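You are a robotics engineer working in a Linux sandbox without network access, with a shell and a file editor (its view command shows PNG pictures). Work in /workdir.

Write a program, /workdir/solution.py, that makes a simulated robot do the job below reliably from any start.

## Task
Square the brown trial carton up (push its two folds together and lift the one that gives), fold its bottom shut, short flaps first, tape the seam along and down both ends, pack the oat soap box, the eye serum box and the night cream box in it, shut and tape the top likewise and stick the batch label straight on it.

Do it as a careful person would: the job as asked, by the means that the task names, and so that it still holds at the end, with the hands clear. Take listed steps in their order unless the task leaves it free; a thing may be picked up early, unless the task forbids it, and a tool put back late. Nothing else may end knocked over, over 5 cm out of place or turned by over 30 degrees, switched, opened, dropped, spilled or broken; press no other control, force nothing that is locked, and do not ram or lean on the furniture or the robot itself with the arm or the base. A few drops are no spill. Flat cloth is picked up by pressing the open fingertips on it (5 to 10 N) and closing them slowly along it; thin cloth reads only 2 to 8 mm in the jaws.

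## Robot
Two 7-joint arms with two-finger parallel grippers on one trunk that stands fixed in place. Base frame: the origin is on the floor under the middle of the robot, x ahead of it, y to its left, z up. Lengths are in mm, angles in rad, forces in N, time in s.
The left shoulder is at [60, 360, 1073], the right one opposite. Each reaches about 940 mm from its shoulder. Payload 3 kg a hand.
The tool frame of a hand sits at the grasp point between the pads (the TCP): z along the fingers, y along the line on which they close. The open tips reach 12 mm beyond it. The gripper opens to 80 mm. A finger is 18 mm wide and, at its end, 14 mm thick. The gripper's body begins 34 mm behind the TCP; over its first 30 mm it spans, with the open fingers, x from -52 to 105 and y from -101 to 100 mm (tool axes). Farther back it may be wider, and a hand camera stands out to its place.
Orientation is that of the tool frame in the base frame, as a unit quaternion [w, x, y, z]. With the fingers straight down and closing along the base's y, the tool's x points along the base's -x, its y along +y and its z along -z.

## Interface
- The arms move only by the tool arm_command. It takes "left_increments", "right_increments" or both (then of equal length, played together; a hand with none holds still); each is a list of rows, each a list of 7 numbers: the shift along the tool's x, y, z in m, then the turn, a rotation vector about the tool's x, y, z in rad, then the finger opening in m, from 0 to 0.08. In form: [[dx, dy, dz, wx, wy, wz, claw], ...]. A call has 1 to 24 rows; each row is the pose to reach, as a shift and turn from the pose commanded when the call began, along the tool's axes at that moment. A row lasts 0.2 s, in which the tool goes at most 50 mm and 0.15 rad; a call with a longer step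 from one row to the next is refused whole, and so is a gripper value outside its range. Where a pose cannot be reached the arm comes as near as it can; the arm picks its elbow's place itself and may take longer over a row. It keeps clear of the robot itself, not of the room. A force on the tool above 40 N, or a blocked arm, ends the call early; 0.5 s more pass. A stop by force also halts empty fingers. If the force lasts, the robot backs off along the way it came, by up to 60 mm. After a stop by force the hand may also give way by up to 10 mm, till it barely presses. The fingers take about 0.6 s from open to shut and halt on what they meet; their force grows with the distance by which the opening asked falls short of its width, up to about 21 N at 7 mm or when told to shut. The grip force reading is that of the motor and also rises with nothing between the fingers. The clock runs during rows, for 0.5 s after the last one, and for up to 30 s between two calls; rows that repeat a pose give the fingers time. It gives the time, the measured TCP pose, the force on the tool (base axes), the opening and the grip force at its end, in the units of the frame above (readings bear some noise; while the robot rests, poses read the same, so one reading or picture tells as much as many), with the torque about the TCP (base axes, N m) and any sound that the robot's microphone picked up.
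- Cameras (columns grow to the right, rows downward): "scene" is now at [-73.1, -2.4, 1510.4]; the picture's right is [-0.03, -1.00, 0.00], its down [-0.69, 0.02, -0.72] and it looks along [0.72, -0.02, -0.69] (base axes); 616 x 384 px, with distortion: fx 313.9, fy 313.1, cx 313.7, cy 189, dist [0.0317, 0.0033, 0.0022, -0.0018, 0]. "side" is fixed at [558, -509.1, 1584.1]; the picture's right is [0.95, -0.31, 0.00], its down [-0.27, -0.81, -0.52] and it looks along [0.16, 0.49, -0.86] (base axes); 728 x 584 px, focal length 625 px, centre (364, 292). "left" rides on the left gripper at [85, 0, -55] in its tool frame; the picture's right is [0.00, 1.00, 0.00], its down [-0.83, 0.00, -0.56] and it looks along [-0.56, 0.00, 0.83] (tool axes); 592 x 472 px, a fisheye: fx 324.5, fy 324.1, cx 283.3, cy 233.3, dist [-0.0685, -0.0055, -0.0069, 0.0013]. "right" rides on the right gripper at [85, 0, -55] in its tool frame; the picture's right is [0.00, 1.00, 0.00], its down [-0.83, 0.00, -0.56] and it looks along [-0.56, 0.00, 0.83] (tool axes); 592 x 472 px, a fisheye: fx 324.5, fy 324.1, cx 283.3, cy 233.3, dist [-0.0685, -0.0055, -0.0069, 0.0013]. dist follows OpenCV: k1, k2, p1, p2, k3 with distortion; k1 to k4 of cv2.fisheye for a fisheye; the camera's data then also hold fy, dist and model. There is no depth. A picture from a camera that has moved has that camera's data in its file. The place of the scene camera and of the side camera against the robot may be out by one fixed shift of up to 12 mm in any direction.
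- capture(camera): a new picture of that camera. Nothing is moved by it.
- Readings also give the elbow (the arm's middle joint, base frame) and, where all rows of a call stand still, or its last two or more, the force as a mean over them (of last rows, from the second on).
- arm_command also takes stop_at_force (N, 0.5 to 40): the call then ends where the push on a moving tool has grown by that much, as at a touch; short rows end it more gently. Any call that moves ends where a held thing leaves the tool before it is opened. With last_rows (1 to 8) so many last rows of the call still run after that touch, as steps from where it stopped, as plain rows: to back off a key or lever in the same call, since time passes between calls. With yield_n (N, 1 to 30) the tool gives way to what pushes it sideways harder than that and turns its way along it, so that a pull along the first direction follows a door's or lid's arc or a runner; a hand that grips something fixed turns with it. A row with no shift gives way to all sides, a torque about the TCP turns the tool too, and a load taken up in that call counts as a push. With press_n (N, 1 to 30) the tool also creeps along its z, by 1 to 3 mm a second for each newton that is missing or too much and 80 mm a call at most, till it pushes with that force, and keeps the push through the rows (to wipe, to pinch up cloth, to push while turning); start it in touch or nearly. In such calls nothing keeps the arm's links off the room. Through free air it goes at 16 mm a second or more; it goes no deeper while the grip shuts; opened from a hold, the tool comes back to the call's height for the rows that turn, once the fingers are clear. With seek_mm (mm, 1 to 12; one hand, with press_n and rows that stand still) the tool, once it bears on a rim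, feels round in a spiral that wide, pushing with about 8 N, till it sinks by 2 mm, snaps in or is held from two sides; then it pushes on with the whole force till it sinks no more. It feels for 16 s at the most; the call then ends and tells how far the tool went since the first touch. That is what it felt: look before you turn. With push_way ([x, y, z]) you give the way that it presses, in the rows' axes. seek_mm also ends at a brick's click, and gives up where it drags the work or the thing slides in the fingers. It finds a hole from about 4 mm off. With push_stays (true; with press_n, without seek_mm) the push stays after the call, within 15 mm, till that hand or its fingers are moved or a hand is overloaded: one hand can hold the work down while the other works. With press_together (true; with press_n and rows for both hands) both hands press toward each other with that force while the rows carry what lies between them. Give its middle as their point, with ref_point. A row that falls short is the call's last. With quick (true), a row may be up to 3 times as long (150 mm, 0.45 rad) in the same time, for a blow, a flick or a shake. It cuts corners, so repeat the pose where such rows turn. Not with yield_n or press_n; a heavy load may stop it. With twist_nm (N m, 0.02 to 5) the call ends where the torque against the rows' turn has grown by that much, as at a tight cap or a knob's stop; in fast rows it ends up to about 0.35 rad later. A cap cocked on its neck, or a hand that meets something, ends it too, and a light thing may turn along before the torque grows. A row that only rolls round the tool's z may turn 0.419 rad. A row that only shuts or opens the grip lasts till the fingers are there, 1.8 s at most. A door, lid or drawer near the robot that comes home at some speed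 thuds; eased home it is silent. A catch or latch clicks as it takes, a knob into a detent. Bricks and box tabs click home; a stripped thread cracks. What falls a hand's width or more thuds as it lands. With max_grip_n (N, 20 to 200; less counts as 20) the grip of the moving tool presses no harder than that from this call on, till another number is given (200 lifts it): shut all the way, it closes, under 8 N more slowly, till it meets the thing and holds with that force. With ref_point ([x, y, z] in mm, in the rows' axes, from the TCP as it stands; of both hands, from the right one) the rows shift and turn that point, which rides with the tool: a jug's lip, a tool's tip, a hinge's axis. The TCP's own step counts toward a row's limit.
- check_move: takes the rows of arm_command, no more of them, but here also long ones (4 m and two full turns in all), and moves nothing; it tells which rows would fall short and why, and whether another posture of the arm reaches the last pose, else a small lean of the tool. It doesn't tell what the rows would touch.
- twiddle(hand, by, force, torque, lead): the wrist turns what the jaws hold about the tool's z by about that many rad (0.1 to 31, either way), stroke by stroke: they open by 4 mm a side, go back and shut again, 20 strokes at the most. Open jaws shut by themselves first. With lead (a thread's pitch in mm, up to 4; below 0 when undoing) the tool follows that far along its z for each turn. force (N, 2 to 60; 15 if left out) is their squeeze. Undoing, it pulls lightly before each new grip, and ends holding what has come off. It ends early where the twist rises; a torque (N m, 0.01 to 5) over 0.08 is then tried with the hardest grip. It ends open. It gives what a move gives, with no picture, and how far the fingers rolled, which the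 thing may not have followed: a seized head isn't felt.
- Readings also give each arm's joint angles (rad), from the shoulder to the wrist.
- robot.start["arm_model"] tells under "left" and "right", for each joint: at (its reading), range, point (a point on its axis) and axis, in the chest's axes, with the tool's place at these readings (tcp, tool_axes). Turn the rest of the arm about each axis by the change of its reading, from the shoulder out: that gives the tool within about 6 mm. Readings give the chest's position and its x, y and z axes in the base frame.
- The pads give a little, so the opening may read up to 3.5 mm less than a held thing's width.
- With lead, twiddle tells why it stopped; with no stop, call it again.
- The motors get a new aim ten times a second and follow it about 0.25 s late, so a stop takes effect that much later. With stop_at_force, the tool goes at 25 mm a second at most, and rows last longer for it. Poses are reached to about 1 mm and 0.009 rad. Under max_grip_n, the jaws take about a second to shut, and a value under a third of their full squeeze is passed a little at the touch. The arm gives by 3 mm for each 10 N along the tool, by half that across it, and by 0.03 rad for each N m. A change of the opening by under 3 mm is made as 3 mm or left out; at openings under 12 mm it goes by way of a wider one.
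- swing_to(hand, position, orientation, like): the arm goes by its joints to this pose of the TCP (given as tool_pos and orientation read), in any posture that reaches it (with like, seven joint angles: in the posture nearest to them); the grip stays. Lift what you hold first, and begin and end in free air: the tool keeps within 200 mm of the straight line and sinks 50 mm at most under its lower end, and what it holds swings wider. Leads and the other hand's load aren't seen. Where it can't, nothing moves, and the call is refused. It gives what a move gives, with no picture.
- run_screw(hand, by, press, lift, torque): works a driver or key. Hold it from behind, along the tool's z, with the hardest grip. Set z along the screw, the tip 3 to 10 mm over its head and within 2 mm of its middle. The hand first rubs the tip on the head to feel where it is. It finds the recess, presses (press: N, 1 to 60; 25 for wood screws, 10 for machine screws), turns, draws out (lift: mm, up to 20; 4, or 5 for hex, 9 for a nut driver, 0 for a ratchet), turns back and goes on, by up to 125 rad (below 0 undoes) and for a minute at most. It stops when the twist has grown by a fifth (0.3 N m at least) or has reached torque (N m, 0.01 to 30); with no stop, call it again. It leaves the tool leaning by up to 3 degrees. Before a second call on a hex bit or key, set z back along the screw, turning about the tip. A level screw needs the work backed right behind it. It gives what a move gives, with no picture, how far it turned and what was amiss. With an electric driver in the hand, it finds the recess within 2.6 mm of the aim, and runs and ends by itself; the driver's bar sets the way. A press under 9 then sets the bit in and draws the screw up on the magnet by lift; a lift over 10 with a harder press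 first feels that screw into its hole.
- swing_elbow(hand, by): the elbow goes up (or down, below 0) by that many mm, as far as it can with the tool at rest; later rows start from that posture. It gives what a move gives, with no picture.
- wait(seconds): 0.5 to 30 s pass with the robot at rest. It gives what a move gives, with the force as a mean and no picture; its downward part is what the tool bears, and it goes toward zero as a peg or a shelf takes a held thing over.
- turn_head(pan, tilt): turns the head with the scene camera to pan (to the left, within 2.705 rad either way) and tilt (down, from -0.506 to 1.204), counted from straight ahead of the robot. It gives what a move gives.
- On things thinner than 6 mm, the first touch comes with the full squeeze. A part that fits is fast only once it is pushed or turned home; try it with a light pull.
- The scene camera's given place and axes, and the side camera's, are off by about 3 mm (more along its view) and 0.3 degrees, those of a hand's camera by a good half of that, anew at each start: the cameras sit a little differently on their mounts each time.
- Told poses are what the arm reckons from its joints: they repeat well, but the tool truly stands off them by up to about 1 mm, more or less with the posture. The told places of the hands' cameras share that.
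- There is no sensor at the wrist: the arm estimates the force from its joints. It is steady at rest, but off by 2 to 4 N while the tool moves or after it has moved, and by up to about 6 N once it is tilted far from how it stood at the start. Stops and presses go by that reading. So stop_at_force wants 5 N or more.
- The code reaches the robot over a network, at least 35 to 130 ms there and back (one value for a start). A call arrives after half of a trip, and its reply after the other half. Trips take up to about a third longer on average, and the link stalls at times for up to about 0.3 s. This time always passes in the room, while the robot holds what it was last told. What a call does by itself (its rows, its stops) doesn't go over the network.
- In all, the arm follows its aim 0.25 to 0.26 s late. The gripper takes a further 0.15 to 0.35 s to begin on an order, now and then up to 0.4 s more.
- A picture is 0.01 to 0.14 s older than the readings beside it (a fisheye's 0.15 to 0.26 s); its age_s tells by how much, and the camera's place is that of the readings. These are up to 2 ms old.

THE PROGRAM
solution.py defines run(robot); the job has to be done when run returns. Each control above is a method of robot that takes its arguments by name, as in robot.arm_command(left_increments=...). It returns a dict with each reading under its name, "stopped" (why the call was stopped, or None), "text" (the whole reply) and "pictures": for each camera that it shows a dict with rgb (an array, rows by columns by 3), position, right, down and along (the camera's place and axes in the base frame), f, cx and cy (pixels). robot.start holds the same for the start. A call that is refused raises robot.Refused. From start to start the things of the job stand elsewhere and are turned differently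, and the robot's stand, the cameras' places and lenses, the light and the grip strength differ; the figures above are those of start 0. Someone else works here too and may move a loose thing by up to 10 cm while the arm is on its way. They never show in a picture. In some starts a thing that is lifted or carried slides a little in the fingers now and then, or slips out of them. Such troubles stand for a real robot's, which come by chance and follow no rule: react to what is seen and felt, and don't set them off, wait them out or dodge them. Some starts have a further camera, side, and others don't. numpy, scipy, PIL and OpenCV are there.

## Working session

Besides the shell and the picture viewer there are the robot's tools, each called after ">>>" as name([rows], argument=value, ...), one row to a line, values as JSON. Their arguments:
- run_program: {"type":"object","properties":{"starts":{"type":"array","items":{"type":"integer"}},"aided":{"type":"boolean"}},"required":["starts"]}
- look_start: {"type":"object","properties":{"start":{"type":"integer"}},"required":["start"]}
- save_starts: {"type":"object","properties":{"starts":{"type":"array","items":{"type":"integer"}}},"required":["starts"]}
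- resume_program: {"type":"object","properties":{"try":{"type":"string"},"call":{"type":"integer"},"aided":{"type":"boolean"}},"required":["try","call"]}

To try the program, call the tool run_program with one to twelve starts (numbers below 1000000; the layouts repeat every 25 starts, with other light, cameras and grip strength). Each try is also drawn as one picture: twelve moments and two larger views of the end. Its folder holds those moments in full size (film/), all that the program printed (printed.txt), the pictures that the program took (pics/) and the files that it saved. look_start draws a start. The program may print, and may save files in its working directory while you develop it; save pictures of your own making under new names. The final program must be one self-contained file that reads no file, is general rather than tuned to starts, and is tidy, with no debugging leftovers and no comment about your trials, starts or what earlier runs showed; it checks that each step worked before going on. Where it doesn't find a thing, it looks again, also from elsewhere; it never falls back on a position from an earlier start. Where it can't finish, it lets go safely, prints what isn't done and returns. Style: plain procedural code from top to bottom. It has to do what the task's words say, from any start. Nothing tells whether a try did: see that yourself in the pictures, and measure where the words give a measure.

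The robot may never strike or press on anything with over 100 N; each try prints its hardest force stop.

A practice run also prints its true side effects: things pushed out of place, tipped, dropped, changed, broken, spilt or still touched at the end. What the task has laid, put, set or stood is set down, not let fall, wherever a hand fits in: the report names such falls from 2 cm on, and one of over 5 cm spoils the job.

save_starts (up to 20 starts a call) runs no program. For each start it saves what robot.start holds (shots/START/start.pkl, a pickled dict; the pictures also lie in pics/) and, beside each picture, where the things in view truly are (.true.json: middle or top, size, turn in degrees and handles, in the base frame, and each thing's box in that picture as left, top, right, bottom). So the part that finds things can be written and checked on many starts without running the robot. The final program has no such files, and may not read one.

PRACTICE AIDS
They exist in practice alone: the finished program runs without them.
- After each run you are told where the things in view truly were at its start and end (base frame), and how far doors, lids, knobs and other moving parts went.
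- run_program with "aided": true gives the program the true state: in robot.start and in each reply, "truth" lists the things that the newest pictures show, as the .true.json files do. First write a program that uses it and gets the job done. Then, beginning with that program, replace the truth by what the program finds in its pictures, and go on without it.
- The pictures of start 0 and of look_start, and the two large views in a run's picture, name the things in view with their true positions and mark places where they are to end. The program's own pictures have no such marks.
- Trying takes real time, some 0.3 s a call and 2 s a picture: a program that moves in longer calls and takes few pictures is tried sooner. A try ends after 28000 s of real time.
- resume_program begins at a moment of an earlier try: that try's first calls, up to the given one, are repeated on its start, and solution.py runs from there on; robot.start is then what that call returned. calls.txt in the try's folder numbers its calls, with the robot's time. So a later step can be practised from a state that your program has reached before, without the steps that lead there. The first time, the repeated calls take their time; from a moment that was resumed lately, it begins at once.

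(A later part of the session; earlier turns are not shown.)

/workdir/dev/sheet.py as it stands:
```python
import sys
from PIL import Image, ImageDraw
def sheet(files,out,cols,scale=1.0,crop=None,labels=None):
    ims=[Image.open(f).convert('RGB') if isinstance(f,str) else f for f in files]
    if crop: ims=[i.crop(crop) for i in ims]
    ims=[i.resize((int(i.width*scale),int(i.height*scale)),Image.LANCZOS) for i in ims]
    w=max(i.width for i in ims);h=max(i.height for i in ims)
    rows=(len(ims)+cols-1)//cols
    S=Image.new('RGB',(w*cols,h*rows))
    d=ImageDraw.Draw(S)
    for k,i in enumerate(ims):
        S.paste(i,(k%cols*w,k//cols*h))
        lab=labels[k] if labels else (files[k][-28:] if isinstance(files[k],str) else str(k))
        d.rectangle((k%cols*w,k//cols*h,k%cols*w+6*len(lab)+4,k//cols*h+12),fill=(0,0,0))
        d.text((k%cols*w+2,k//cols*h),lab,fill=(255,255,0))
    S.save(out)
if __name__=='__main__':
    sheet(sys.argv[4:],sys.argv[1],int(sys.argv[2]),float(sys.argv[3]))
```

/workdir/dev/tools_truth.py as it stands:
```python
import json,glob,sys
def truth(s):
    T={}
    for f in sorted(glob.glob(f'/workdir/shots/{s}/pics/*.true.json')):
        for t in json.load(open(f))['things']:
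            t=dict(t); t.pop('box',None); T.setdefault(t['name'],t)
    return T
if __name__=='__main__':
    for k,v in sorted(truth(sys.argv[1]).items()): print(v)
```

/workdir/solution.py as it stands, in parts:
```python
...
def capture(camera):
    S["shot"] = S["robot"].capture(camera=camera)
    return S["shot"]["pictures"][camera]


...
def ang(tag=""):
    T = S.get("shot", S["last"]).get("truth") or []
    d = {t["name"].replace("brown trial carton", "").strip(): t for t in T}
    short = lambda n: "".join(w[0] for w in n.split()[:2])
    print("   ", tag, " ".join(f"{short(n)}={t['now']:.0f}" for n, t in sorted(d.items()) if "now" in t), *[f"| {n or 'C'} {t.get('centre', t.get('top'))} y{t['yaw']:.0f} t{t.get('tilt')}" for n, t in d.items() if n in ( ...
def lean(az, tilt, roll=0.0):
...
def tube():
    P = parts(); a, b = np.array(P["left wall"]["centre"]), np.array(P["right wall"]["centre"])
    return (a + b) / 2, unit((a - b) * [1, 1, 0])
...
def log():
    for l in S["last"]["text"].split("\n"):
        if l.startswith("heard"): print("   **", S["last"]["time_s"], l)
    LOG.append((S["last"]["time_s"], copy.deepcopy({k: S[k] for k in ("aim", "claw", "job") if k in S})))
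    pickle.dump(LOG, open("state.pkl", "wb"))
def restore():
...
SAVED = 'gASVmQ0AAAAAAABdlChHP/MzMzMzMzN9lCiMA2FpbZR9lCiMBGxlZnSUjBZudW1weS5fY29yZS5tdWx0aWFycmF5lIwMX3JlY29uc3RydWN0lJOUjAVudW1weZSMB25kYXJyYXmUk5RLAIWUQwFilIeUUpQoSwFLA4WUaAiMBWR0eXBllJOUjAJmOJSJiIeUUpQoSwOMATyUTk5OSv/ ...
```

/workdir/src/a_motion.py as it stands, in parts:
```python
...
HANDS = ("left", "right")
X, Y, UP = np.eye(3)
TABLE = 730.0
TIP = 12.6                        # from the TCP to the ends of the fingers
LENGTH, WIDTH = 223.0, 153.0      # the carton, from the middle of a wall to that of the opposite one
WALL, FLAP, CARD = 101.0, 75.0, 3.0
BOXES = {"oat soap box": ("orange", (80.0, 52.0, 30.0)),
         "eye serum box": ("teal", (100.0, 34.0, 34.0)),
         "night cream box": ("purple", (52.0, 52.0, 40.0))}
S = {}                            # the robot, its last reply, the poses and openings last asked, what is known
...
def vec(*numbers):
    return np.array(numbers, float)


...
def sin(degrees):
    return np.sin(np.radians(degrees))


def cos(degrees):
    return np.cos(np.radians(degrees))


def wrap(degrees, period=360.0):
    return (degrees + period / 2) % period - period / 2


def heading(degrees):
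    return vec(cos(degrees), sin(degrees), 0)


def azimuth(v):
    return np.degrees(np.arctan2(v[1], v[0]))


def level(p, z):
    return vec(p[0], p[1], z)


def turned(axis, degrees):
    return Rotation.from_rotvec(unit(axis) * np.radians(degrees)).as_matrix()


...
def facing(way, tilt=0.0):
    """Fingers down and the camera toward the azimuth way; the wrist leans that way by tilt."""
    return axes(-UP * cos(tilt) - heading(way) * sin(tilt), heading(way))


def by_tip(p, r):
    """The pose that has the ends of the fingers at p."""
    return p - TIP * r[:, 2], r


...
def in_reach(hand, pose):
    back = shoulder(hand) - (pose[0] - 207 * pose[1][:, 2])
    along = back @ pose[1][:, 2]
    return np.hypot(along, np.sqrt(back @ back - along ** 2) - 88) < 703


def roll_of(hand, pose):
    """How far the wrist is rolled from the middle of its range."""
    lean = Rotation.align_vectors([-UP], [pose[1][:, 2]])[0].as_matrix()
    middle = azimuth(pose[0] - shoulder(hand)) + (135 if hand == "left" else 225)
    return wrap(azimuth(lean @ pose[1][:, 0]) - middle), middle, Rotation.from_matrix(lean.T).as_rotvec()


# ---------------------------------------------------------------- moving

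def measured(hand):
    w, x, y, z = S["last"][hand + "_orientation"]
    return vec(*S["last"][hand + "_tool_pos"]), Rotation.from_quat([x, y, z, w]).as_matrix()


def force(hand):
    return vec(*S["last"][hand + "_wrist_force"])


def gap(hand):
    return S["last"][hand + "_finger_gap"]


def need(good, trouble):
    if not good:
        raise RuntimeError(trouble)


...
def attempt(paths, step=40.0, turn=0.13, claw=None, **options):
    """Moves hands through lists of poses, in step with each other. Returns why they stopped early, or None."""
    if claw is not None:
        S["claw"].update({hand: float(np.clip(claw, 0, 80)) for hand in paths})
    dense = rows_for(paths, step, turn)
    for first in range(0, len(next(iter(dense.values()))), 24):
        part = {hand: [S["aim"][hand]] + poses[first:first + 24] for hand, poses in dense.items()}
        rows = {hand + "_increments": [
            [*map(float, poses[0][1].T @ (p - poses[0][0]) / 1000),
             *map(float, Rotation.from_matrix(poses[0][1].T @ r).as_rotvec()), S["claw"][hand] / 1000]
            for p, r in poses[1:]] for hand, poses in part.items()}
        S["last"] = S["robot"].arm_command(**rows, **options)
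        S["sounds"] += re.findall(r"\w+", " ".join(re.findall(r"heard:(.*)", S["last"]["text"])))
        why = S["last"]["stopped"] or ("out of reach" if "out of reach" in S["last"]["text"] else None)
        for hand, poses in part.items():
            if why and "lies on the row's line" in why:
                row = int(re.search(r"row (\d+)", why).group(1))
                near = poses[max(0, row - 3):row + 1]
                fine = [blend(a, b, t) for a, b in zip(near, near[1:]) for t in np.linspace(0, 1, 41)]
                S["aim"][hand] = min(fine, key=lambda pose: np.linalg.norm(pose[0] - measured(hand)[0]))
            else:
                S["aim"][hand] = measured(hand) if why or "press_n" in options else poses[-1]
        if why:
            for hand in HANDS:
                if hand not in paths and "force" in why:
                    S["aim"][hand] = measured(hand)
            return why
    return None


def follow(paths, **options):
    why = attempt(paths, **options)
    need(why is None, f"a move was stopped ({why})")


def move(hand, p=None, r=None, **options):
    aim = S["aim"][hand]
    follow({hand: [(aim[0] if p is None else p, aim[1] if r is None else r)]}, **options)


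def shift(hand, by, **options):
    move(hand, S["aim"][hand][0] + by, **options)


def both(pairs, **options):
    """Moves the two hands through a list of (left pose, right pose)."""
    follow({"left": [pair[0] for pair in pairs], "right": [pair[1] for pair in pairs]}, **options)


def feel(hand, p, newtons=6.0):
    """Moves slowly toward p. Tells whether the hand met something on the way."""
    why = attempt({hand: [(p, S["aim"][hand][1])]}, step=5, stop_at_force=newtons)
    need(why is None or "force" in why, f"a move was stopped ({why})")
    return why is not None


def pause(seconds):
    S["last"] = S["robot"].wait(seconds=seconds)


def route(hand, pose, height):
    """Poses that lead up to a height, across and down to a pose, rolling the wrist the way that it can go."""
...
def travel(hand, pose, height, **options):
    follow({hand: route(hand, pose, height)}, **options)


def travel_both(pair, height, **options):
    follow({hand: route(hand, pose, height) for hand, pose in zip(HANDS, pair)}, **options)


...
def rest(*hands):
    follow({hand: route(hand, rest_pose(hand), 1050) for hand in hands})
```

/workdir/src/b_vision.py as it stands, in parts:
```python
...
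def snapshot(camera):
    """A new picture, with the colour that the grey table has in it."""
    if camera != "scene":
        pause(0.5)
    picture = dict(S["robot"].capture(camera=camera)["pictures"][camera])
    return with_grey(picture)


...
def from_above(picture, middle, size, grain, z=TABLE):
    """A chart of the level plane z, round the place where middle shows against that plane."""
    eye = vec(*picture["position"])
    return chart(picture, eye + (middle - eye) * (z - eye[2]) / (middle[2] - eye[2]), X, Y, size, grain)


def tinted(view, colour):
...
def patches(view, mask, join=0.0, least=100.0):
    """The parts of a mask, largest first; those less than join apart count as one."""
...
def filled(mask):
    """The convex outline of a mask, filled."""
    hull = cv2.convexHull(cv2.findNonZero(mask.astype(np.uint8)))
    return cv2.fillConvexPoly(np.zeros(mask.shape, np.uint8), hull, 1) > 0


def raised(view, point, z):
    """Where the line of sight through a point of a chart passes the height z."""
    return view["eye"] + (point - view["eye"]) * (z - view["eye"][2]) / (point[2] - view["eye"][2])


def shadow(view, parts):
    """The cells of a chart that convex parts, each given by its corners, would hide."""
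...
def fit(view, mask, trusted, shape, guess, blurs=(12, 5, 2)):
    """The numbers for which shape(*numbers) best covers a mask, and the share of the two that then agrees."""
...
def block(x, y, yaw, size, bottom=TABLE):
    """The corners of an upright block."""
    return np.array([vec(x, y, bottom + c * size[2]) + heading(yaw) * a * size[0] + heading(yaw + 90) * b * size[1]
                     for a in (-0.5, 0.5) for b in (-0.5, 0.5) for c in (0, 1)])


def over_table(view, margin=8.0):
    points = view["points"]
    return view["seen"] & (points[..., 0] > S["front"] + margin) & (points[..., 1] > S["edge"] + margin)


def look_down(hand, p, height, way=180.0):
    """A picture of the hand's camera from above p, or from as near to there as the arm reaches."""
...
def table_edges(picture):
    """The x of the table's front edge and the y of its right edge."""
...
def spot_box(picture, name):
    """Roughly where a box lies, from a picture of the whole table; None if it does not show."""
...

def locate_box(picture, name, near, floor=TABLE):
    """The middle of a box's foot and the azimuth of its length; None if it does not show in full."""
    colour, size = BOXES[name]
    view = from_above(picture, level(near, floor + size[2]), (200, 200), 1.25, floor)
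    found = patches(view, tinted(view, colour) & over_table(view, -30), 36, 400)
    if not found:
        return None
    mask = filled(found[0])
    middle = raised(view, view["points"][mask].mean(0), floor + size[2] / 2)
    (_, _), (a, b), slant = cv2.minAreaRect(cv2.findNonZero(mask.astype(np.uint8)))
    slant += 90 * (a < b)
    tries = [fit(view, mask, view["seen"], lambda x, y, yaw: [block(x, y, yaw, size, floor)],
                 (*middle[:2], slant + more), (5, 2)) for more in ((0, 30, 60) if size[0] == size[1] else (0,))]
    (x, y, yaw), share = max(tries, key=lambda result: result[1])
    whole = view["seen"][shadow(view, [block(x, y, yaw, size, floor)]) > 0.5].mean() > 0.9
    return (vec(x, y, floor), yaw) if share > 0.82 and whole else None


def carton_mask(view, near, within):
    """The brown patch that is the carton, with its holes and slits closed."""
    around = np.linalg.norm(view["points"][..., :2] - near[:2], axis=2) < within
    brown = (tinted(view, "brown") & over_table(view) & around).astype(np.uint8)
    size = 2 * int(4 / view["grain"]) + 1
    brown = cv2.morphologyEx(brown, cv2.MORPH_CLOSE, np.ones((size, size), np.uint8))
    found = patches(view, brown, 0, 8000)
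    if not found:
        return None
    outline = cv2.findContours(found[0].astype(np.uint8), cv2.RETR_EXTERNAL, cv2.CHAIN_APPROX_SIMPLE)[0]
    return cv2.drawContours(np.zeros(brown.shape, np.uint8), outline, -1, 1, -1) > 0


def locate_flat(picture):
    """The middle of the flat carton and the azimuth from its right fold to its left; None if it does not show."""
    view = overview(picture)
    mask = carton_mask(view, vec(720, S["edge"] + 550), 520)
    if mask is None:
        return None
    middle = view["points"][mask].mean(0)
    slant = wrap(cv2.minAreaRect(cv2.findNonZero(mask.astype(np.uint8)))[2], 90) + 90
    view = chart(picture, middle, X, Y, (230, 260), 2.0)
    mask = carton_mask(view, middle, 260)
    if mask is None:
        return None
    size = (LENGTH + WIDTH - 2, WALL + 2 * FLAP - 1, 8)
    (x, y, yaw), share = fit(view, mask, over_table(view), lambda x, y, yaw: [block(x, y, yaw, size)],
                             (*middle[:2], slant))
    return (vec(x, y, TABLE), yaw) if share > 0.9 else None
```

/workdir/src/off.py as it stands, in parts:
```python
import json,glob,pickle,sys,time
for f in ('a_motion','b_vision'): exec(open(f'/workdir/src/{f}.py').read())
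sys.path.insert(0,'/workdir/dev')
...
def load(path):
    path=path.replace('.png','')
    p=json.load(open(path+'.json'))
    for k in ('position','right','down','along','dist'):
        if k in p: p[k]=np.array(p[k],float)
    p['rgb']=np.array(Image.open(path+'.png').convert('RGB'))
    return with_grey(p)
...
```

View /tmp/a.png

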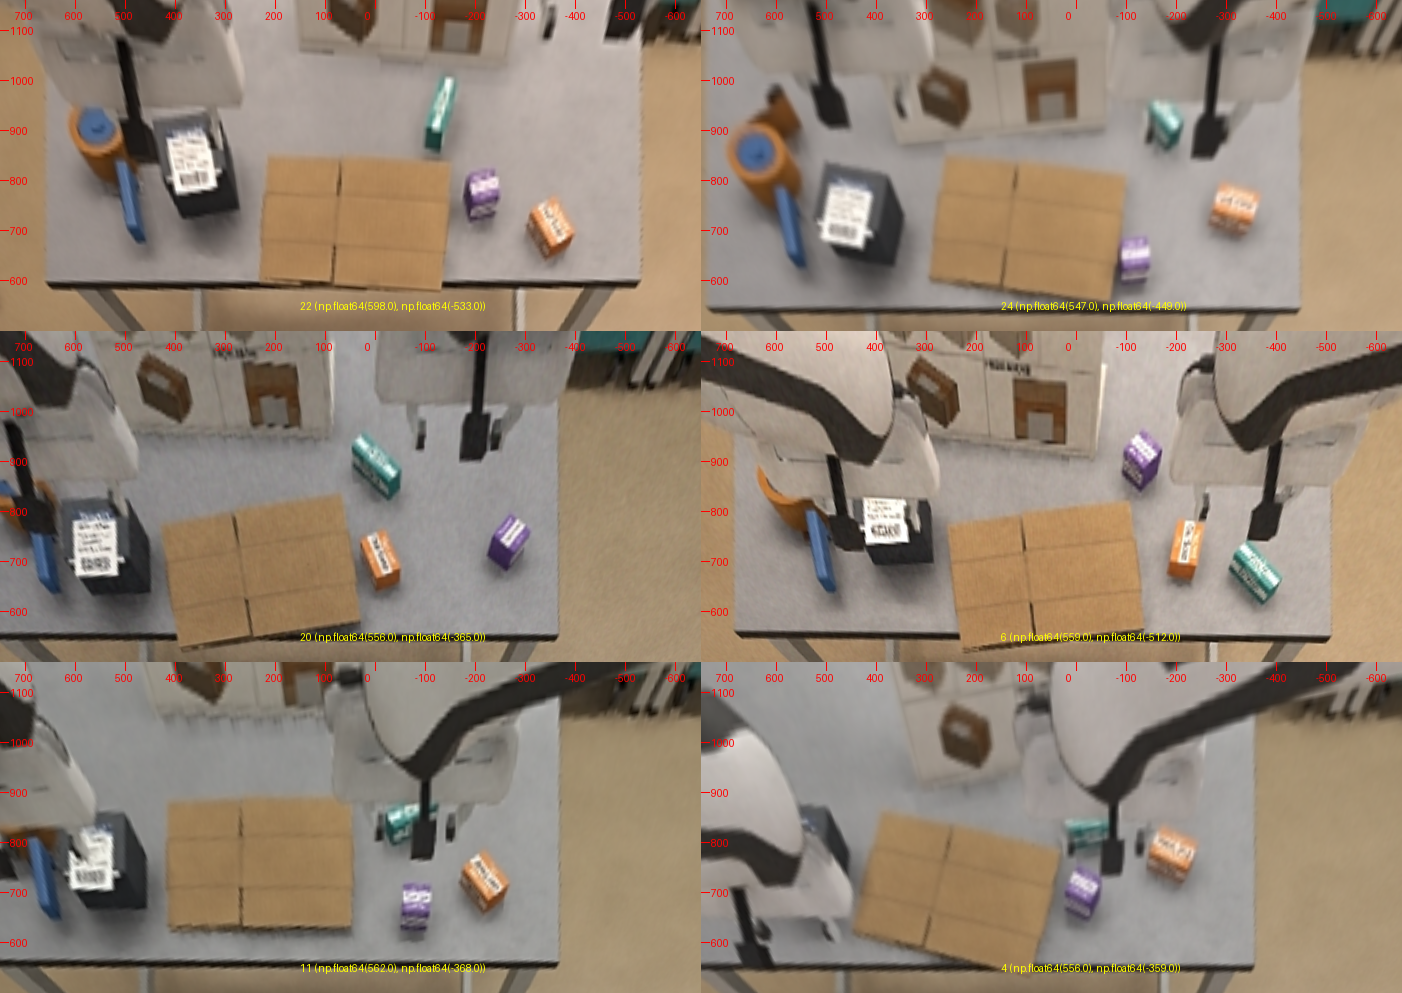

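```bash
cd /workdir/src
cat > overlay.py <<'E'


# ================= DEV OVERLAY =================
import pickle, base64, copy, zlib, traceback, time as _time, sys as _sys
np.set_printoptions(precision=1, suppress=True, linewidth=200)
D = {"n": 0, "marks": [], "T": {}, "depth": 0}
class Proxy:
    def __init__(self, robot): self._r = robot; self.start = robot.start; self.Refused = robot.Refused
    def __getattr__(self, name):
        f = getattr(self._r, name)
        def call(**k):
            r = f(**k)
            D["n"] += 1
            if name == "capture":
                T = r.get("truth") or []
                if isinstance(T, dict): T = T["things"]
                D["new"] = {t["name"].replace("brown trial carton", "").strip() or "C": t for t in T}
                D["T"].update(D["new"])
                D.setdefault("truths", []).append((D["n"], k["camera"], D["new"]))
            else:
                for l in r["text"].split("\n"):
                    if l.startswith("heard") and "rip" not in l: print("   **", D["n"], l[:100])
                if r.get("stopped") and "changed by as much" not in r["stopped"]: print("   !!", D["n"], r["stopped"][:150])
                if "out of reach" in r["text"]: print("   !!", D["n"], [l[:200] for l in r["text"].split("\n") if "out of reach" in l])
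            return r
        return call
def mark(name):
    D["marks"].append((name, D["n"], zlib.compress(pickle.dumps({k: v for k, v in S.items() if k not in ("robot", "last")}))))
def traced(name):
    f = globals()[name]
    def g(*a, **k):
        mark(name); print("  " * D["depth"] + f"> {name} @{D['n']} t={S['last']['time_s']:.0f}")
        D["depth"] += 1
        try: return f(*a, **k)
        finally: D["depth"] -= 1
    globals()[name] = g
def show(tag="", hands=HANDS):
    for h in ([hands] if isinstance(hands, str) else hands):
        p, R = measured(h)
        print(f"    [{tag}] @{D['n']} {h[0]} {p} e{p - S['aim'][h][0]} F{force(h)} g{gap(h)}")
def peek(tag="", *cams):
    if not PEEK: return
    for cam in cams or (("side",) if D.get("side") else ("scene",)):
        if cam != "side" or D.get("side"): S["robot"].capture(camera=cam)
    said(tag)
def said(tag=""):
    d = D.get("new", {})
    short = lambda n: "".join(w[0] for w in n.split()[:2])
    text = " ".join(f"{short(n)}={t['now']:.0f}" for n, t in sorted(d.items()) if "now" in t)
    for a, b in (("left wall", "right wall"),):
        if a in d and b in d:
            p, q = np.array(d[a]["centre"]), np.array(d[b]["centre"]); text += f" | mid {(p + q) / 2} az {azimuth(p - q):.1f}"
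    text += "".join(f" | {n} {t.get('centre', t.get('top'))} y{t['yaw']:.0f} t{t.get('tilt')}" for n, t in d.items() if n in ("C", "inside"))
    if d: print(f"    T {tag} @{D['n']}", text)
def true(name):
    t = D.get("new", {}).get(name)
    return t and (t.get("centre"), t.get("yaw"), t.get("tilt"))
for _n in TRACE: 
    if _n in globals(): traced(_n)
_run = run
def run(robot):
    t0 = _time.time()
    robot = Proxy(robot)
    D["side"] = "side" in robot.start.get("pictures", {})
    try:
        if SAVED:
            D["n"], D["side"], blob = pickle.loads(base64.b64decode(SAVED))
            S.update(pickle.loads(zlib.decompress(blob))); S.update(robot=robot, last=robot.start)
            if "left_tool_pos" not in S["last"]: pause(0.5)
        elif CODE: begin(robot)
        if CODE: exec(CODE, globals())
        else: _run(robot)
    except Exception:
        print("DEV EXC", D["n"], "".join(traceback.format_exc().splitlines(True)[-7:]))
    finally:
        mark("end")
        pickle.dump((D["side"], D["marks"], D.get("truths")), open("state.pkl", "wb"))
        print(f"END @{D['n']} t={S['last'].get('time_s')} real={_time.time() - t0:.0f}")
E
cat > mk.py <<'E'
#!/usr/bin/env python3
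"""mk.py final | mk.py dev [CODE] [RUN MARK[#k]] ; env PEEK=0 turns dev pictures off"""
import sys, glob, pickle, base64, re, os, py_compile
parts = sorted(glob.glob('/workdir/src/[a-z]_*.py'))
text = "".join(open(p).read() for p in parts)
if sys.argv[1] == 'final':
    text = "".join(l for l in text.splitlines(True) if not l.rstrip().endswith('#DEV'))
else:
    code = sys.argv[2] if len(sys.argv) > 2 else ""
    saved = None
    if len(sys.argv) > 3:
        folder = glob.glob(f'/workdir/runs/{sys.argv[3]}*')[0]
        side, marks, _ = pickle.load(open(glob.glob(folder + '/**/state.pkl', recursive=True)[0], 'rb'))
        name, _, k = sys.argv[4].partition('#')
        m = [m for m in marks if m[0] == name][int(k or 0)]
        saved = base64.b64encode(pickle.dumps((m[1], side, m[2]))).decode()
        print("resume", os.path.basename(folder), "call", m[1])
    trace = open('/workdir/src/trace.txt').read().split()
    text += f"\nSAVED = {saved!r}\nCODE = {code!r}\nTRACE = {trace!r}\nPEEK = {os.environ.get('PEEK', '1') == '1'}\n" + open('/workdir/src/overlay.py').read()
open('/workdir/solution.py', 'w').write(text)
py_compile.compile('/workdir/solution.py', doraise=True)
E
chmod +x mk.py
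echo "survey park_boxes fetch_carton pop_open bend_square turn_bottom_up" > trace.txt
python3 - <<'E'
import re
p='/workdir/src/b_vision.py'; t=open(p).read()
a=t.index('def locate_box'); b=t.index('def carton_mask')
t=t[:a]+'''def locate_box(picture, name, near):
    """A box as (middle of its foot, azimuth of its length, size as it lies); None if it does not show in full."""
    colour, (length, width, height) = BOXES[name]
    view = from_above(picture, level(near, TABLE + height), (200, 200), 1.25)
    found = patches(view, tinted(view, colour) & over_table(view, -30), 36, 400)
    if not found:
        return None
    mask = filled(found[0])
    middle = raised(view, view["points"][mask].mean(0), TABLE + height / 2)
    (_, _), (a, b), slant = cv2.minAreaRect(cv2.findNonZero(mask.astype(np.uint8)))
    tries = []
    for size, doubt in (((length, width, height), 0.0), ((length, height, width), 0.03)):
        for more in (0, 45, 90, 135) if length == width else (90 * (a < b),):
            (x, y, yaw), share = fit(view, mask, view["seen"], lambda x, y, yaw: [block(x, y, yaw, size)],
                                     (*middle[:2], slant + more), (5, 2))
            if view["seen"][shadow(view, [block(x, y, yaw, size)]) > 0.5].mean() > 0.9:
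                tries.append((share - doubt, (vec(x, y, TABLE), yaw, size)))
        if tries and max(share for share, _ in tries) > 0.9:
            break
    share, box = max(tries, key=lambda result: result[0], default=(0, None))
    return box if share > 0.8 else None


'''+t[b:]
t=t.replace("size = (LENGTH + WIDTH - 2, WALL + 2 * FLAP - 1, 8)","size = (FLAT, WALL + 2 * FLAP - 1, 8)")
open(p,'w').write(t)
p='/workdir/src/a_motion.py'; t=open(p).read()
t=t.replace('''WALL, FLAP, CARD = 101.0, 75.0, 3.0
''','''WALL, FLAP, CARD = 101.0, 75.0, 3.0
FLAT = 372.0                      # the flat carton, from fold to fold
''')
t=t.replace('''def roll_of(hand, pose):''','''def roll_of(hand, pose):''')
t=t.replace('''

# ---------------------------------------------------------------- moving
''','''

def can_take(hand, pose):
    return in_reach(hand, pose) and abs(roll_of(hand, pose)[0]) < 155


def drawn_back(pose, by):
    return pose[0] - by * pose[1][:, 2], pose[1]


def lattice(x0, x1, y0, y1, z0, z1):
    lines = [np.linspace(a, b, 2 + int(abs(b - a) / 14)) for a, b in ((x0, x1), (y0, y1), (z0, z1))]
    return np.stack(np.meshgrid(*lines), -1).reshape(-1, 3)


def hand_points(pose, opening):
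    """Points that fill a hand: its body, the block behind it, the camera, the flange and the fingers."""
    parts = [(-20, 20, -101, 101, -105, -34), (-53, -30, -16, 16, -82, -44), (76, 111, -13, 13, -80, -48),
             (-44, 44, -44, 44, -150, -110)]
    for side in (-1, 1):
        parts += [(-9, 9, side * opening / 2, side * (opening / 2 + 14), -8, TIP),
                  (-9, 9, side * opening / 2, side * (opening / 2 + 27), -34, -15)]
    return pose[0] + np.vstack([lattice(*part) for part in parts]) @ pose[1].T


def room(points, blocks):
    """How far points stay from upright blocks, each given as (middle of its foot, azimuth, size)."""
    return min([(np.abs((points - p - UP * size[2] / 2) @ turned(UP, yaw)) - vec(*size) / 2).max(1).min()
                for p, yaw, size in blocks], default=np.inf)


# ---------------------------------------------------------------- moving
''')
open(p,'w').write(t)
E
cat > c_boxes.py <<'E'


# ---------------------------------------------------------------- the three boxes

def survey():
    """Finds the table's edges and, roughly, the boxes."""
    rest(*HANDS)
    S["last"] = S["robot"].turn_head(pan=0.0, tilt=0.8)
    picture = snapshot("scene")
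    S["front"], S["edge"] = table_edges(picture)
    need(480 < S["front"] < 680 and S["edge"] < -250, "the table's edges were not found")
    print("   table", S["front"], S["edge"])  #DEV
    for name, (_, size) in BOXES.items():
        near = spot_box(picture, name)
        if near is not None:
            S["boxes"][name] = level(near, TABLE), 0.0, size


def note_box(picture, name, near):
    box = locate_box(picture, name, near)
    if box is not None:
        S["boxes"][name] = box
    print("    box", name, box and (box[0][:2], round(box[1]), box[2][1]), "true", true(name))  #DEV
    return box


def find_box(name):
    """Looks for a box where it was last, then where the head sees it, then all over the table's right part."""
    sweep = [vec(x, S["edge"] + y, TABLE) for y in (120, 300, 480) for x in (660, 820)]
    for near in [S["boxes"].get(name, [None])[0], "head", *sweep]:
        if isinstance(near, str):
            rest("right")
            near = spot_box(snapshot("scene"), name)
        if near is not None and note_box(look_down("right", near, S["clear"]), name, near):
            return S["boxes"][name]
    raise RuntimeError(f"the {name} was not found")


def other_boxes(name):
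    return [box for other, box in S["boxes"].items() if other != name]


def opening_for(box):
    return min(80.0, box[2][1] + 24)


def clearance(name, pose):
    """The room that the open right hand has at a pose, to the table and to the other boxes."""
    points = hand_points(pose, opening_for(S["boxes"][name]))
    return min(room(points, other_boxes(name)), 2 * (points[:, 2].min() - TABLE))


def grasps(name, tilts, forward=0.0):
    """Ways to take a box across its width, the handiest first, as (pose, the same pose with the pads upright)."""
    p, yaw, size = S["boxes"][name]
    found = []
    for way in yaw + np.arange(0, 360, 90 if size[0] == size[1] else 180):
        for tilt in tilts:
            for aside in (0, -6, 6, -12, 12, -18, 18):
                at = p + UP * (size[2] - 9 + 0.1 * abs(tilt)) + heading(way) * forward
                pose = at, turned(heading(way), aside) @ facing(way, tilt)
                if can_take("right", pose) and can_take("right", drawn_back(pose, 110)):
                    spare = clearance(name, pose)
                    cost = abs(tilt) / 4 + abs(aside) + abs(roll_of("right", pose)[0]) / 30 + 3 * max(0, 12 - spare)
                    found += [(cost, pose, (at, facing(way, tilt)))] * int(spare > 2)
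    return [(pose, upright) for _, pose, upright in sorted(found, key=lambda entry: entry[0])]


def holds_box(name):
    return abs(gap("right") - S["boxes"][name][2][1] + 1.5) < 4.5


def take_box(name, choose):
    """Picks a box up with the grasp that choose() names. Returns what choose() planned, or None if it failed."""
    box = S["boxes"][name]
    for _ in range(3):
        plan = choose(name)
        if plan is None:
            return None
        travel("right", drawn_back(plan[0], 110), S["clear"], claw=opening_for(box))
        before, box = box, note_box(snapshot("right"), name, box[0])
        if box is None:
            return None
        if np.linalg.norm(box[0] - before[0]) < 15 and abs(wrap(box[1] - before[1], 90)) < 10:
            break
    plan = choose(name)
    if plan is None:
        return None
    travel("right", drawn_back(plan[0], 60), 0, step=20)
    if not feel("right", plan[0][0], 7):
        attempt({"right": [plan[0]]}, claw=box[2][1] - 7)
        if holds_box(name) and not attempt({"right": [(plan[0][0] + 48 * UP, plan[0][1])]}, step=12):
            if holds_box(name):
                return plan
    release_box(name)
    return None


def release_box(name):
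    move("right", claw=opening_for(S["boxes"][name]))
    move("right", drawn_back(S["aim"]["right"], 110)[0], step=25)


def parking(name):
    """A grasp for a box and the pose that sets it down in a row along the table's right edge."""
    p, yaw, size = S["boxes"][name]
    body = lattice(-size[0] / 2, size[0] / 2, -size[1] / 2, size[1] / 2, 0, size[2])
    places = [vec(x, S["edge"] + 62, TABLE) for x in np.arange(S["front"] + 25 + size[0] / 2, 930, 8)]
    places = [place for place in places if room(body + place, other_boxes(name)) > 20]
    for pose, (at, upright) in grasps(name, (0, -10, -20, -30, -40, 10, 20)):
        way = azimuth(upright[:, 0])
        for place in places:
            for turn in (turned(UP, 180 - way), turned(UP, -way)):
                put = place + turn @ (at - p), turn @ upright
                if can_take("right", put) and clearance(name, put) > 8:
                    return pose, put, place
    return None


def park_boxes():
    """Sets the boxes aside, so that the carton has room."""
    for name in BOXES:
        find_box(name)
    waiting = sorted(BOXES, key=lambda name: S["boxes"][name][0][1])
    for _ in range(12):
        name = waiting[0]
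        plan = take_box(name, parking)
        if plan:
            _, put, place = plan
            print("    park", name, plan[0][0], "lean", plan[0][1][:, 2] * 57, "->", place)  #DEV
            if not attempt({"right": route("right", (put[0] + 15 * UP, put[1]), put[0][2] + 48)}, step=25):
                attempt({"right": [(put[0] - 2 * UP, put[1])]}, step=5, stop_at_force=6)
                S["boxes"][name] = place, 0.0, S["boxes"][name][2]
            release_box(name)
        p, yaw, size = note_box(snapshot("right"), name, S["boxes"][name][0]) or find_box(name)
        waiting.remove(name)
        if abs(p[1] - S["edge"] - 62) > 15 or abs(wrap(yaw, 90 if size[0] == size[1] else 180)) > 15:
            waiting.append(name)
        if not waiting:
            return rest("right")
    raise RuntimeError("the boxes could not be set aside")
E
cat > d_erect.py <<'E'


# ---------------------------------------------------------------- squaring the carton

def find_flat(near=None):
    """Looks for the flat carton with the left hand: where it is expected, where the head sees it, elsewhere."""
    for near in [near, "head", *[vec(700, y, TABLE) for y in (250, 50)]]:
        if isinstance(near, str):
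            rest("left")
            near = (locate_flat(snapshot("scene")) or [None])[0]
        flat = None if near is None else locate_flat(look_down("left", near + vec(-40, 60, 0), 1060))
        if flat:
            print("    flat", flat); said()  #DEV
            return flat
    raise RuntimeError("the flat carton was not found")


def fetch_carton():
    """Drags the flat carton to where both hands reach its folds."""
    goal = vec(max(700, S["front"] + 134), max(S["edge"] + 338, -120), TABLE)
    middle, yaw = find_flat()
    for _ in range(5):
        if abs(middle[0] - goal[0]) < 8 and abs(middle[1] - goal[1]) < 14 and abs(yaw - 90) < 4:
            S["flat"] = middle, yaw
            return
        spot = middle + 83 * heading(yaw)
        travel("left", (level(spot, TABLE + 110), facing(yaw + 90, 8)), 900, claw=80)
        if feel("left", level(spot, TABLE + 17)) and measured("left")[0][2] < TABLE + 35:
            follow({"left": [S["aim"]["left"]] * 4}, press_n=8)
            end = level(goal + 83 * Y + 0.04 * (goal - middle), S["aim"]["left"][0][2]), facing(180, 8)
            move("left", *end, step=max(6, np.linalg.norm(goal - middle) / 22), press_n=8)
            middle = goal
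        shift("left", 60 * UP, step=20)
        middle, yaw = find_flat(middle)
    raise RuntimeError("the flat carton could not be drawn into place")


def squeeze(by, newtons, step):
    """Moves the right hand while it pushes to the left."""
    p, r = S["aim"]["right"]
    follow({"right": [(p + by, r)] * (1 if np.any(by) else 8)}, step=step, press_n=newtons,
           push_way=[float(v) for v in r.T @ Y])


def on_right_wall(corner, angle):
    """The pose in which the right fingertips bear the right wall at an angle; corner is the foot of the left wall."""
    r = facing(-90, max(0.0, angle - 90) / 2)
    out = max(WIDTH * cos(angle), 135 * cos(angle))
    return corner + vec(0, -LENGTH - out, 135 * sin(angle)) - r @ vec(-9, 0, TIP), r


def on_left_fold(corner, angle):
    """The pose in which the left fingertips back the left fold and the hand leans clear of the rising wall."""
    tilt = np.clip(angle - 38, 0, 25)
    r, high = facing(90, tilt), 18 * sin(tilt) + 1.5
    return corner + vec(0, -high * cos(angle) / sin(angle), high) - r @ vec(-9, 0, TIP), r


def pop_open():
    """Pushes the two folds together and lifts the right one, which gives."""
    middle, yaw = S["flat"]
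    outside = [(level(middle + side * (FLAT / 2 + 24) * Y, TABLE + 40), facing(side * 90)) for side in (1, -1)]
    travel_both([(p + 60 * UP, r) for p, r in outside], 900, claw=44)
    both([outside], step=15)
    for hand, (p, _) in zip(HANDS, outside):
        need(feel(hand, level(p, TABLE + 5), 5) and measured(hand)[0][2] < TABLE + 17, "no room beside the carton")
    show("table")  #DEV
    (left, r), (right, s) = S["aim"]["left"], S["aim"]["right"]
    both([((left + vec(0, -21, 0.5), r), (right + vec(0, 15, 2.5), s))], step=4)
    show("in")  #DEV
    for newtons in (14, 28):
        squeeze(0 * UP, newtons, 2)
    show("pressed"); peek()  #DEV
    need(abs(measured("left")[0][1] - measured("right")[0][1] - FLAT - 18) < 12, "the folds are not between the hands")
    for by, newtons, step in (((0, 0, 26), 28, 2), ((0, 4, 26), 28, 2), ((0, 8, 21), 12, 3), ((0, 8, 21), 12, 3)):
        squeeze(vec(*by), newtons, step)
        show("lift"); peek()  #DEV
    need(measured("left")[0][1] - measured("right")[0][1] < FLAT - 4, "the carton did not open")
    corner = vec(middle[0], measured("left")[0][1] - 11, TABLE)
    both([(on_left_fold(corner, angle), on_right_wall(corner, angle)) for angle in range(44, 67, 4)], step=8)
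    pause(4)
    show("held"); peek()  #DEV
    follow({"right": [on_right_wall(corner, angle) for angle in range(60, 25, -5)]}, step=12)
    show("let"); peek()  #DEV
    shift("right", -15 * Y)
    shift("left", vec(0, 25, 10), step=10)
    S["tube"] = corner, 90.0, 35.0
    print("    corner", corner); peek()  #DEV


def bend_square():
    """Holds the carton by its lowest flap and bends the walls past upright, so that they spring back square."""
    corner, yaw, angle = S["tube"]
    edge = corner - X * (WALL / 2 + FLAP) - Y * 110
    r = facing(180, 56)
    hold = by_tip(edge + vec(14, 0, 22), r)[0]
    travel("left", (hold + vec(-50, 0, 30), r), 920, claw=0)
    follow({"left": [(hold - 25 * X, r), (hold, r)]}, step=10)
    need(feel("left", hold - 22 * UP), "the lowest flap was not met")
    shift("left", -10 * UP, step=3)
    show("flap", "left"); peek()  #DEV
    follow({"right": [on_right_wall(corner, a) for a in np.arange(angle - 5, 126, 5)]}, step=15)
    show("125"); peek()  #DEV
    idle = force("right")
    for most in range(128, 146, 2):
        follow({"right": [on_right_wall(corner, most)]}, step=4)
        show(f"{most}", "right")  #DEV
        if np.linalg.norm(force("right") - idle) > 7:
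            break
    peek()  #DEV
    pause(10)
    follow({"right": [on_right_wall(corner, a) for a in np.arange(most, 74, -5)]}, step=15)
    peek("let")  #DEV
    follow({"left": [(hold, r), (hold + vec(-50, 0, 10), r)]}, step=10)
    shift("right", vec(0, -30, 80))
    peek("free")  #DEV
E
cat > z_run.py <<'E'


# ---------------------------------------------------------------- the job

def begin(robot):
    S.update(robot=robot, last=robot.start, chest=vec(*robot.start["chest position"]), sounds=[], boxes={}, clear=940.0)
    S["aim"] = {hand: measured(hand) for hand in HANDS}
    S["claw"] = {hand: gap(hand) for hand in HANDS}


def run(robot):
    begin(robot)
E
sed -i "s/for f in ('a_motion','b_vision'): exec(open(f'\/workdir\/src\/{f}.py').read())/for f in sorted(glob.glob('\/workdir\/src\/[a-z]_*.py')): exec(''.join(l for l in open(f) if not l.rstrip().endswith('#DEV')))/" off.py; head -3 off.py
python3 - <<'E'
exec(open('/workdir/src/off.py').read())
# offline check of the parking plan on the true layouts
for s in range(25):
    T=truth(s); p=load(glob.glob(f'/workdir/shots/{s}/pics/*scene.png')[0])
    S['front'],S['edge']=table_edges(p)
    S['chest']=vec(*pickle.load(open(f'/workdir/shots/{s}/start.pkl','rb'))['chest position'])
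    S['boxes']={n:(level(T[n]['centre'],TABLE),T[n]['yaw'],BOXES[n][1]) for n in BOXES}
    out=f"{s} {S['chest']} {S['front']} {S['edge']} "; t0=time.time()
    for n in sorted(BOXES,key=lambda n:S['boxes'][n][0][1]):
        plan=parking(n)
        if not plan: out+=f" {n[:3]} NONE"; continue
        out+=f" | {n[:3]} lean{np.degrees(np.arccos(-plan[0][1][2,2])):.0f} side{np.degrees(np.arcsin(plan[0][1][2,1])):.0f} cl{clearance(n,plan[0]):.0f} x{plan[2][0]:.0f}"
        S['boxes'][n]=plan[2],0.0,BOXES[n][1]
    print(out, f"{time.time()-t0:.1f}s")
E
```

```text
import json,glob,pickle,sys,time
for f in sorted(glob.glob('/workdir/src/[a-z]_*.py')): exec(''.join(l for l in open(f) if not l.rstrip().endswith('#DEV')))
sys.path.insert(0,'/workdir/dev')
0 [   0.     0.  1073.1] 556.0 -575.0  | nig lean0 side0 cl35 x607 | oat lean0 side0 cl17 x701 | eye lean0 side0 cl25 x815 0.3s
1 [  -0.2   -0.  1072.9] 541.0 -422.0  | nig lean0 side0 cl12 x592 | oat lean0 side0 cl17 x686 | eye lean0 side0 cl25 x800 0.3s
2 [   0.    -0.  1072.9] 544.0 -575.0  | oat lean0 side0 cl17 x609 | eye lean0 side0 cl19 x723 | nig lean0 side0 cl37 x827 0.3s
3 [   0.1    0.  1072.8] 604.0 -518.0  | oat lean0 side0 cl17 x669 | nig lean0 side0 cl26 x759 | eye lean10 side0 cl24 x863 0.2s
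4 [   0.1    0.1 1073. ] 556.0 -359.0  | oat lean0 side0 cl17 x621 | eye lean21 side-6 cl13 x735 | nig lean0 side0 cl37 x839 0.2s
5 [  -0.    -0.  1072.9] 541.0 -557.0  | eye lean0 side0 cl24 x616 | nig lean0 side0 cl37 x720 | oat lean0 side0 cl17 x814 0.3s
6 [   0.2   -0.  1073. ] 559.0 -512.0  | eye lean0 side0 cl25 x634 | oat lean0 side0 cl17 x752 | nig lean23 side-12 cl15 x842 0.2s
7 [   0.2    0.  1073. ] 541.0 -422.0  | oat lean0 side0 cl15 x606 | eye lean20 side0 cl24 x720 | nig lean0 side0 cl37 x824 0.4s
8 [   0.1    0.1 1072.9] 553.0 -521.0  | oat lean0 side0 cl17 x618 | eye lean0 side0 cl14 x732 | nig lean10 side-0 cl36 x836 0.3s
9 [   0.    -0.1 1073.1] 595.0 -563.0  | oat lean0 side0 cl17 x660 | eye lean10 side0 cl24 x774 | nig lean20 side0 cl36 x878 0.3s
10 [  -0.     0.2 1072.9] 553.0 -413.0  | nig lean0 side0 cl37 x604 | eye lean0 side0 cl25 x708 | oat lean21 side-6 cl5 x898 0.3s
11 [   0.2   -0.1 1073. ] 562.0 -368.0  | oat lean0 side0 cl17 x627 | nig lean0 side0 cl37 x717 | eye lean12 side-12 cl7 x821 0.2s
12 [  -0.   -0. 1073.] 559.0 -425.0  | nig lean0 side0 cl35 x610 eye NONE | oat lean0 side0 cl17 x704 0.3s
13 [  -0.     0.1 1072.9] 592.0 -368.0  | nig lean0 side0 cl27 x643 | eye lean0 side0 cl10 x747 | oat lean10 side0 cl16 x865 0.4s
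14 [  -0.1   -0.1 1072.9] 592.0 -572.0  | oat lean0 side0 cl17 x657 | nig lean0 side0 cl37 x747 eye NONE 0.3s
15 [   0.    -0.2 1072.9] 550.0 -572.0  | oat lean0 side0 cl17 x615 | eye lean0 side0 cl25 x729 | nig lean10 side0 cl36 x833 0.4s
16 [  -0.     0.1 1073. ] 541.0 -518.0  | oat lean0 side0 cl15 x606 | nig lean0 side0 cl37 x696 | eye lean0 side0 cl25 x800 0.3s
17 [   0.     0.1 1072.9] 553.0 -458.0  | oat lean0 side0 cl17 x618 | nig lean0 side0 cl13 x708 | eye lean0 side0 cl25 x812 0.3s
18 [  -0.     0.2 1073.1] 553.0 -416.0  | eye lean0 side0 cl25 x628 | nig lean0 side0 cl21 x732 | oat lean0 side0 cl17 x826 0.4s
19 [   0.     0.1 1073.1] 553.0 -374.0  | oat lean0 side0 cl17 x618 | nig lean0 side0 cl37 x708 | eye lean20 side-0 cl24 x812 0.3s
20 [  -0.    0. 1073.] 556.0 -365.0  | nig lean0 side0 cl37 x607 | oat lean0 side0 cl17 x701 eye NONE 0.2s
21 [  -0.1    0.  1073. ] 553.0 -563.0  | eye lean0 side0 cl25 x628 | oat lean0 side0 cl17 x746 | nig lean10 side0 cl36 x836 0.4s
22 [  -0.2   -0.1 1072.9] 598.0 -533.0  | oat lean0 side0 cl17 x663 | nig lean0 side0 cl37 x753 eye NONE 0.3s
23 [  -0.     0.  1073.1] 550.0 -521.0  | oat lean0 side0 cl17 x615 | nig lean0 side0 cl34 x705 | eye lean0 side0 cl25 x809 0.4s
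24 [  -0.1    0.  1073.1] 547.0 -449.0  | oat lean0 side0 cl17 x612 eye NONE | nig lean0 side0 cl37 x702 0.3s
```

```bash
cd /workdir/src
python3 - <<'E'
p='/workdir/src/c_boxes.py'; t=open(p).read()
a=t.index('def grasps'); b=t.index('def holds_box')
t=t[:a]+'''def grasps(name):
    """Ways to take a box across its width, the handiest first, as (pose, the same pose with the pads upright)."""
    p, yaw, size = S["boxes"][name]
    found = []
    for way, tilt, aside, off in itertools.product(yaw + np.arange(0, 360, 90 if size[0] == size[1] else 180),
                                                   range(-40, 31, 10), range(-18, 19, 6), (0, -0.25, 0.25)):
        at = p + UP * (size[2] - 9 + 0.1 * abs(tilt)) + heading(way) * off * size[0]
        pose = at, turned(heading(way), aside) @ facing(way, tilt)
        if can_take("right", pose) and can_take("right", drawn_back(pose, 110)):
            spare = clearance(name, pose)
            cost = abs(tilt) / 4 + abs(aside) + 24 * abs(off) + abs(roll_of("right", pose)[0]) / 30
            found += [(cost + 3 * max(0, 12 - spare), pose, (at, facing(way, tilt)))] * int(spare > 2)
    return [(pose, upright) for _, pose, upright in sorted(found, key=lambda entry: entry[0])]


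'''+t[b:]
t=t.replace("grasps(name, (0, -10, -20, -30, -40, 10, 20))","grasps(name)")
open(p,'w').write(t)
p='/workdir/src/a_motion.py'; t=open(p).read()
t=t.replace("import re\n","import itertools\nimport re\n")
open(p,'w').write(t)
E
cat > /tmp/t1.py <<'E'
exec(open('/workdir/src/off.py').read())
for s in (4,6,10,11,12,14,20,22,24):
    T=truth(s); p=load(glob.glob(f'/workdir/shots/{s}/pics/*scene.png')[0])
    S['front'],S['edge']=table_edges(p)
    S['boxes']={n:(level(T[n]['centre'],TABLE),T[n]['yaw'],BOXES[n][1]) for n in BOXES}
    out=f"{s} "; t0=time.time()
    for n in sorted(BOXES,key=lambda n:S['boxes'][n][0][1]):
        plan=parking(n)
        if not plan: out+=f" {n[:3]} NONE"; continue
        out+=f" | {n[:3]} way{azimuth(plan[0][1][:,0]):.0f} lean{np.degrees(np.arccos(-plan[0][1][2,2])):.0f} side{np.degrees(np.arcsin(plan[0][1][2,1])):.0f} off{np.linalg.norm((plan[0][0]-S['boxes'][n][0])[:2]):.0f} cl{clearance(n,plan[0]):.0f} x{plan[2][0]:.0f}"
        S['boxes'][n]=plan[2],0.0,BOXES[n][1]
    print(out, f"{time.time()-t0:.1f}s")
E
python3 /tmp/t1.py
./mk.py dev 'survey(); park_boxes(); fetch_carton(); pop_open(); bend_square()
c=S["tube"][0]
for h,p,z in (("left",c+vec(-100,-110,0),1100),("left",c+vec(-170,-110,0),1000)): look_down(h,p,z); said()
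rest(*HANDS); peek("scene","scene")'
```

```text
4  | oat way-114 lean0 side0 off0 cl17 x621 | eye way-82 lean21 side-6 off0 cl13 x735 | nig way-117 lean0 side0 off0 cl37 x839 1.1s
6  | eye way-136 lean0 side0 off0 cl25 x634 | oat way170 lean0 side0 off0 cl17 x752 | nig way-134 lean20 side0 off13 cl36 x842 0.9s
10  | nig way-104 lean0 side0 off0 cl37 x604 | eye way-42 lean0 side0 off0 cl25 x708 | oat way-89 lean31 side-6 off0 cl6 x906 1.0s
11  | oat way-142 lean0 side0 off0 cl17 x627 | nig way-93 lean0 side0 off0 cl37 x717 | eye way-61 lean12 side-12 off0 cl7 x821 0.9s
12  | nig way-134 lean0 side0 off0 cl35 x610 | eye way-93 lean10 side0 off25 cl12 x714 | oat way-34 lean0 side0 off0 cl17 x832 1.3s
14  | oat way135 lean0 side0 off0 cl17 x657 | nig way-152 lean0 side0 off0 cl37 x747 | eye way-143 lean12 side-6 off25 cl15 x851 1.0s
20  | nig way-129 lean0 side0 off0 cl37 x607 | oat way-157 lean0 side0 off0 cl17 x701 | eye way-131 lean31 side-6 off25 cl16 x911 0.9s
22  | oat way-150 lean0 side0 off0 cl17 x663 | nig way-166 lean0 side0 off0 cl37 x753 | eye way-27 lean41 side-12 off25 cl10 x897 0.8s
24  | oat way-107 lean0 side0 off0 cl17 x612 | eye way-142 lean30 side0 off25 cl25 x822 | nig way-83 lean0 side0 off0 cl37 x702 1.0s
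```

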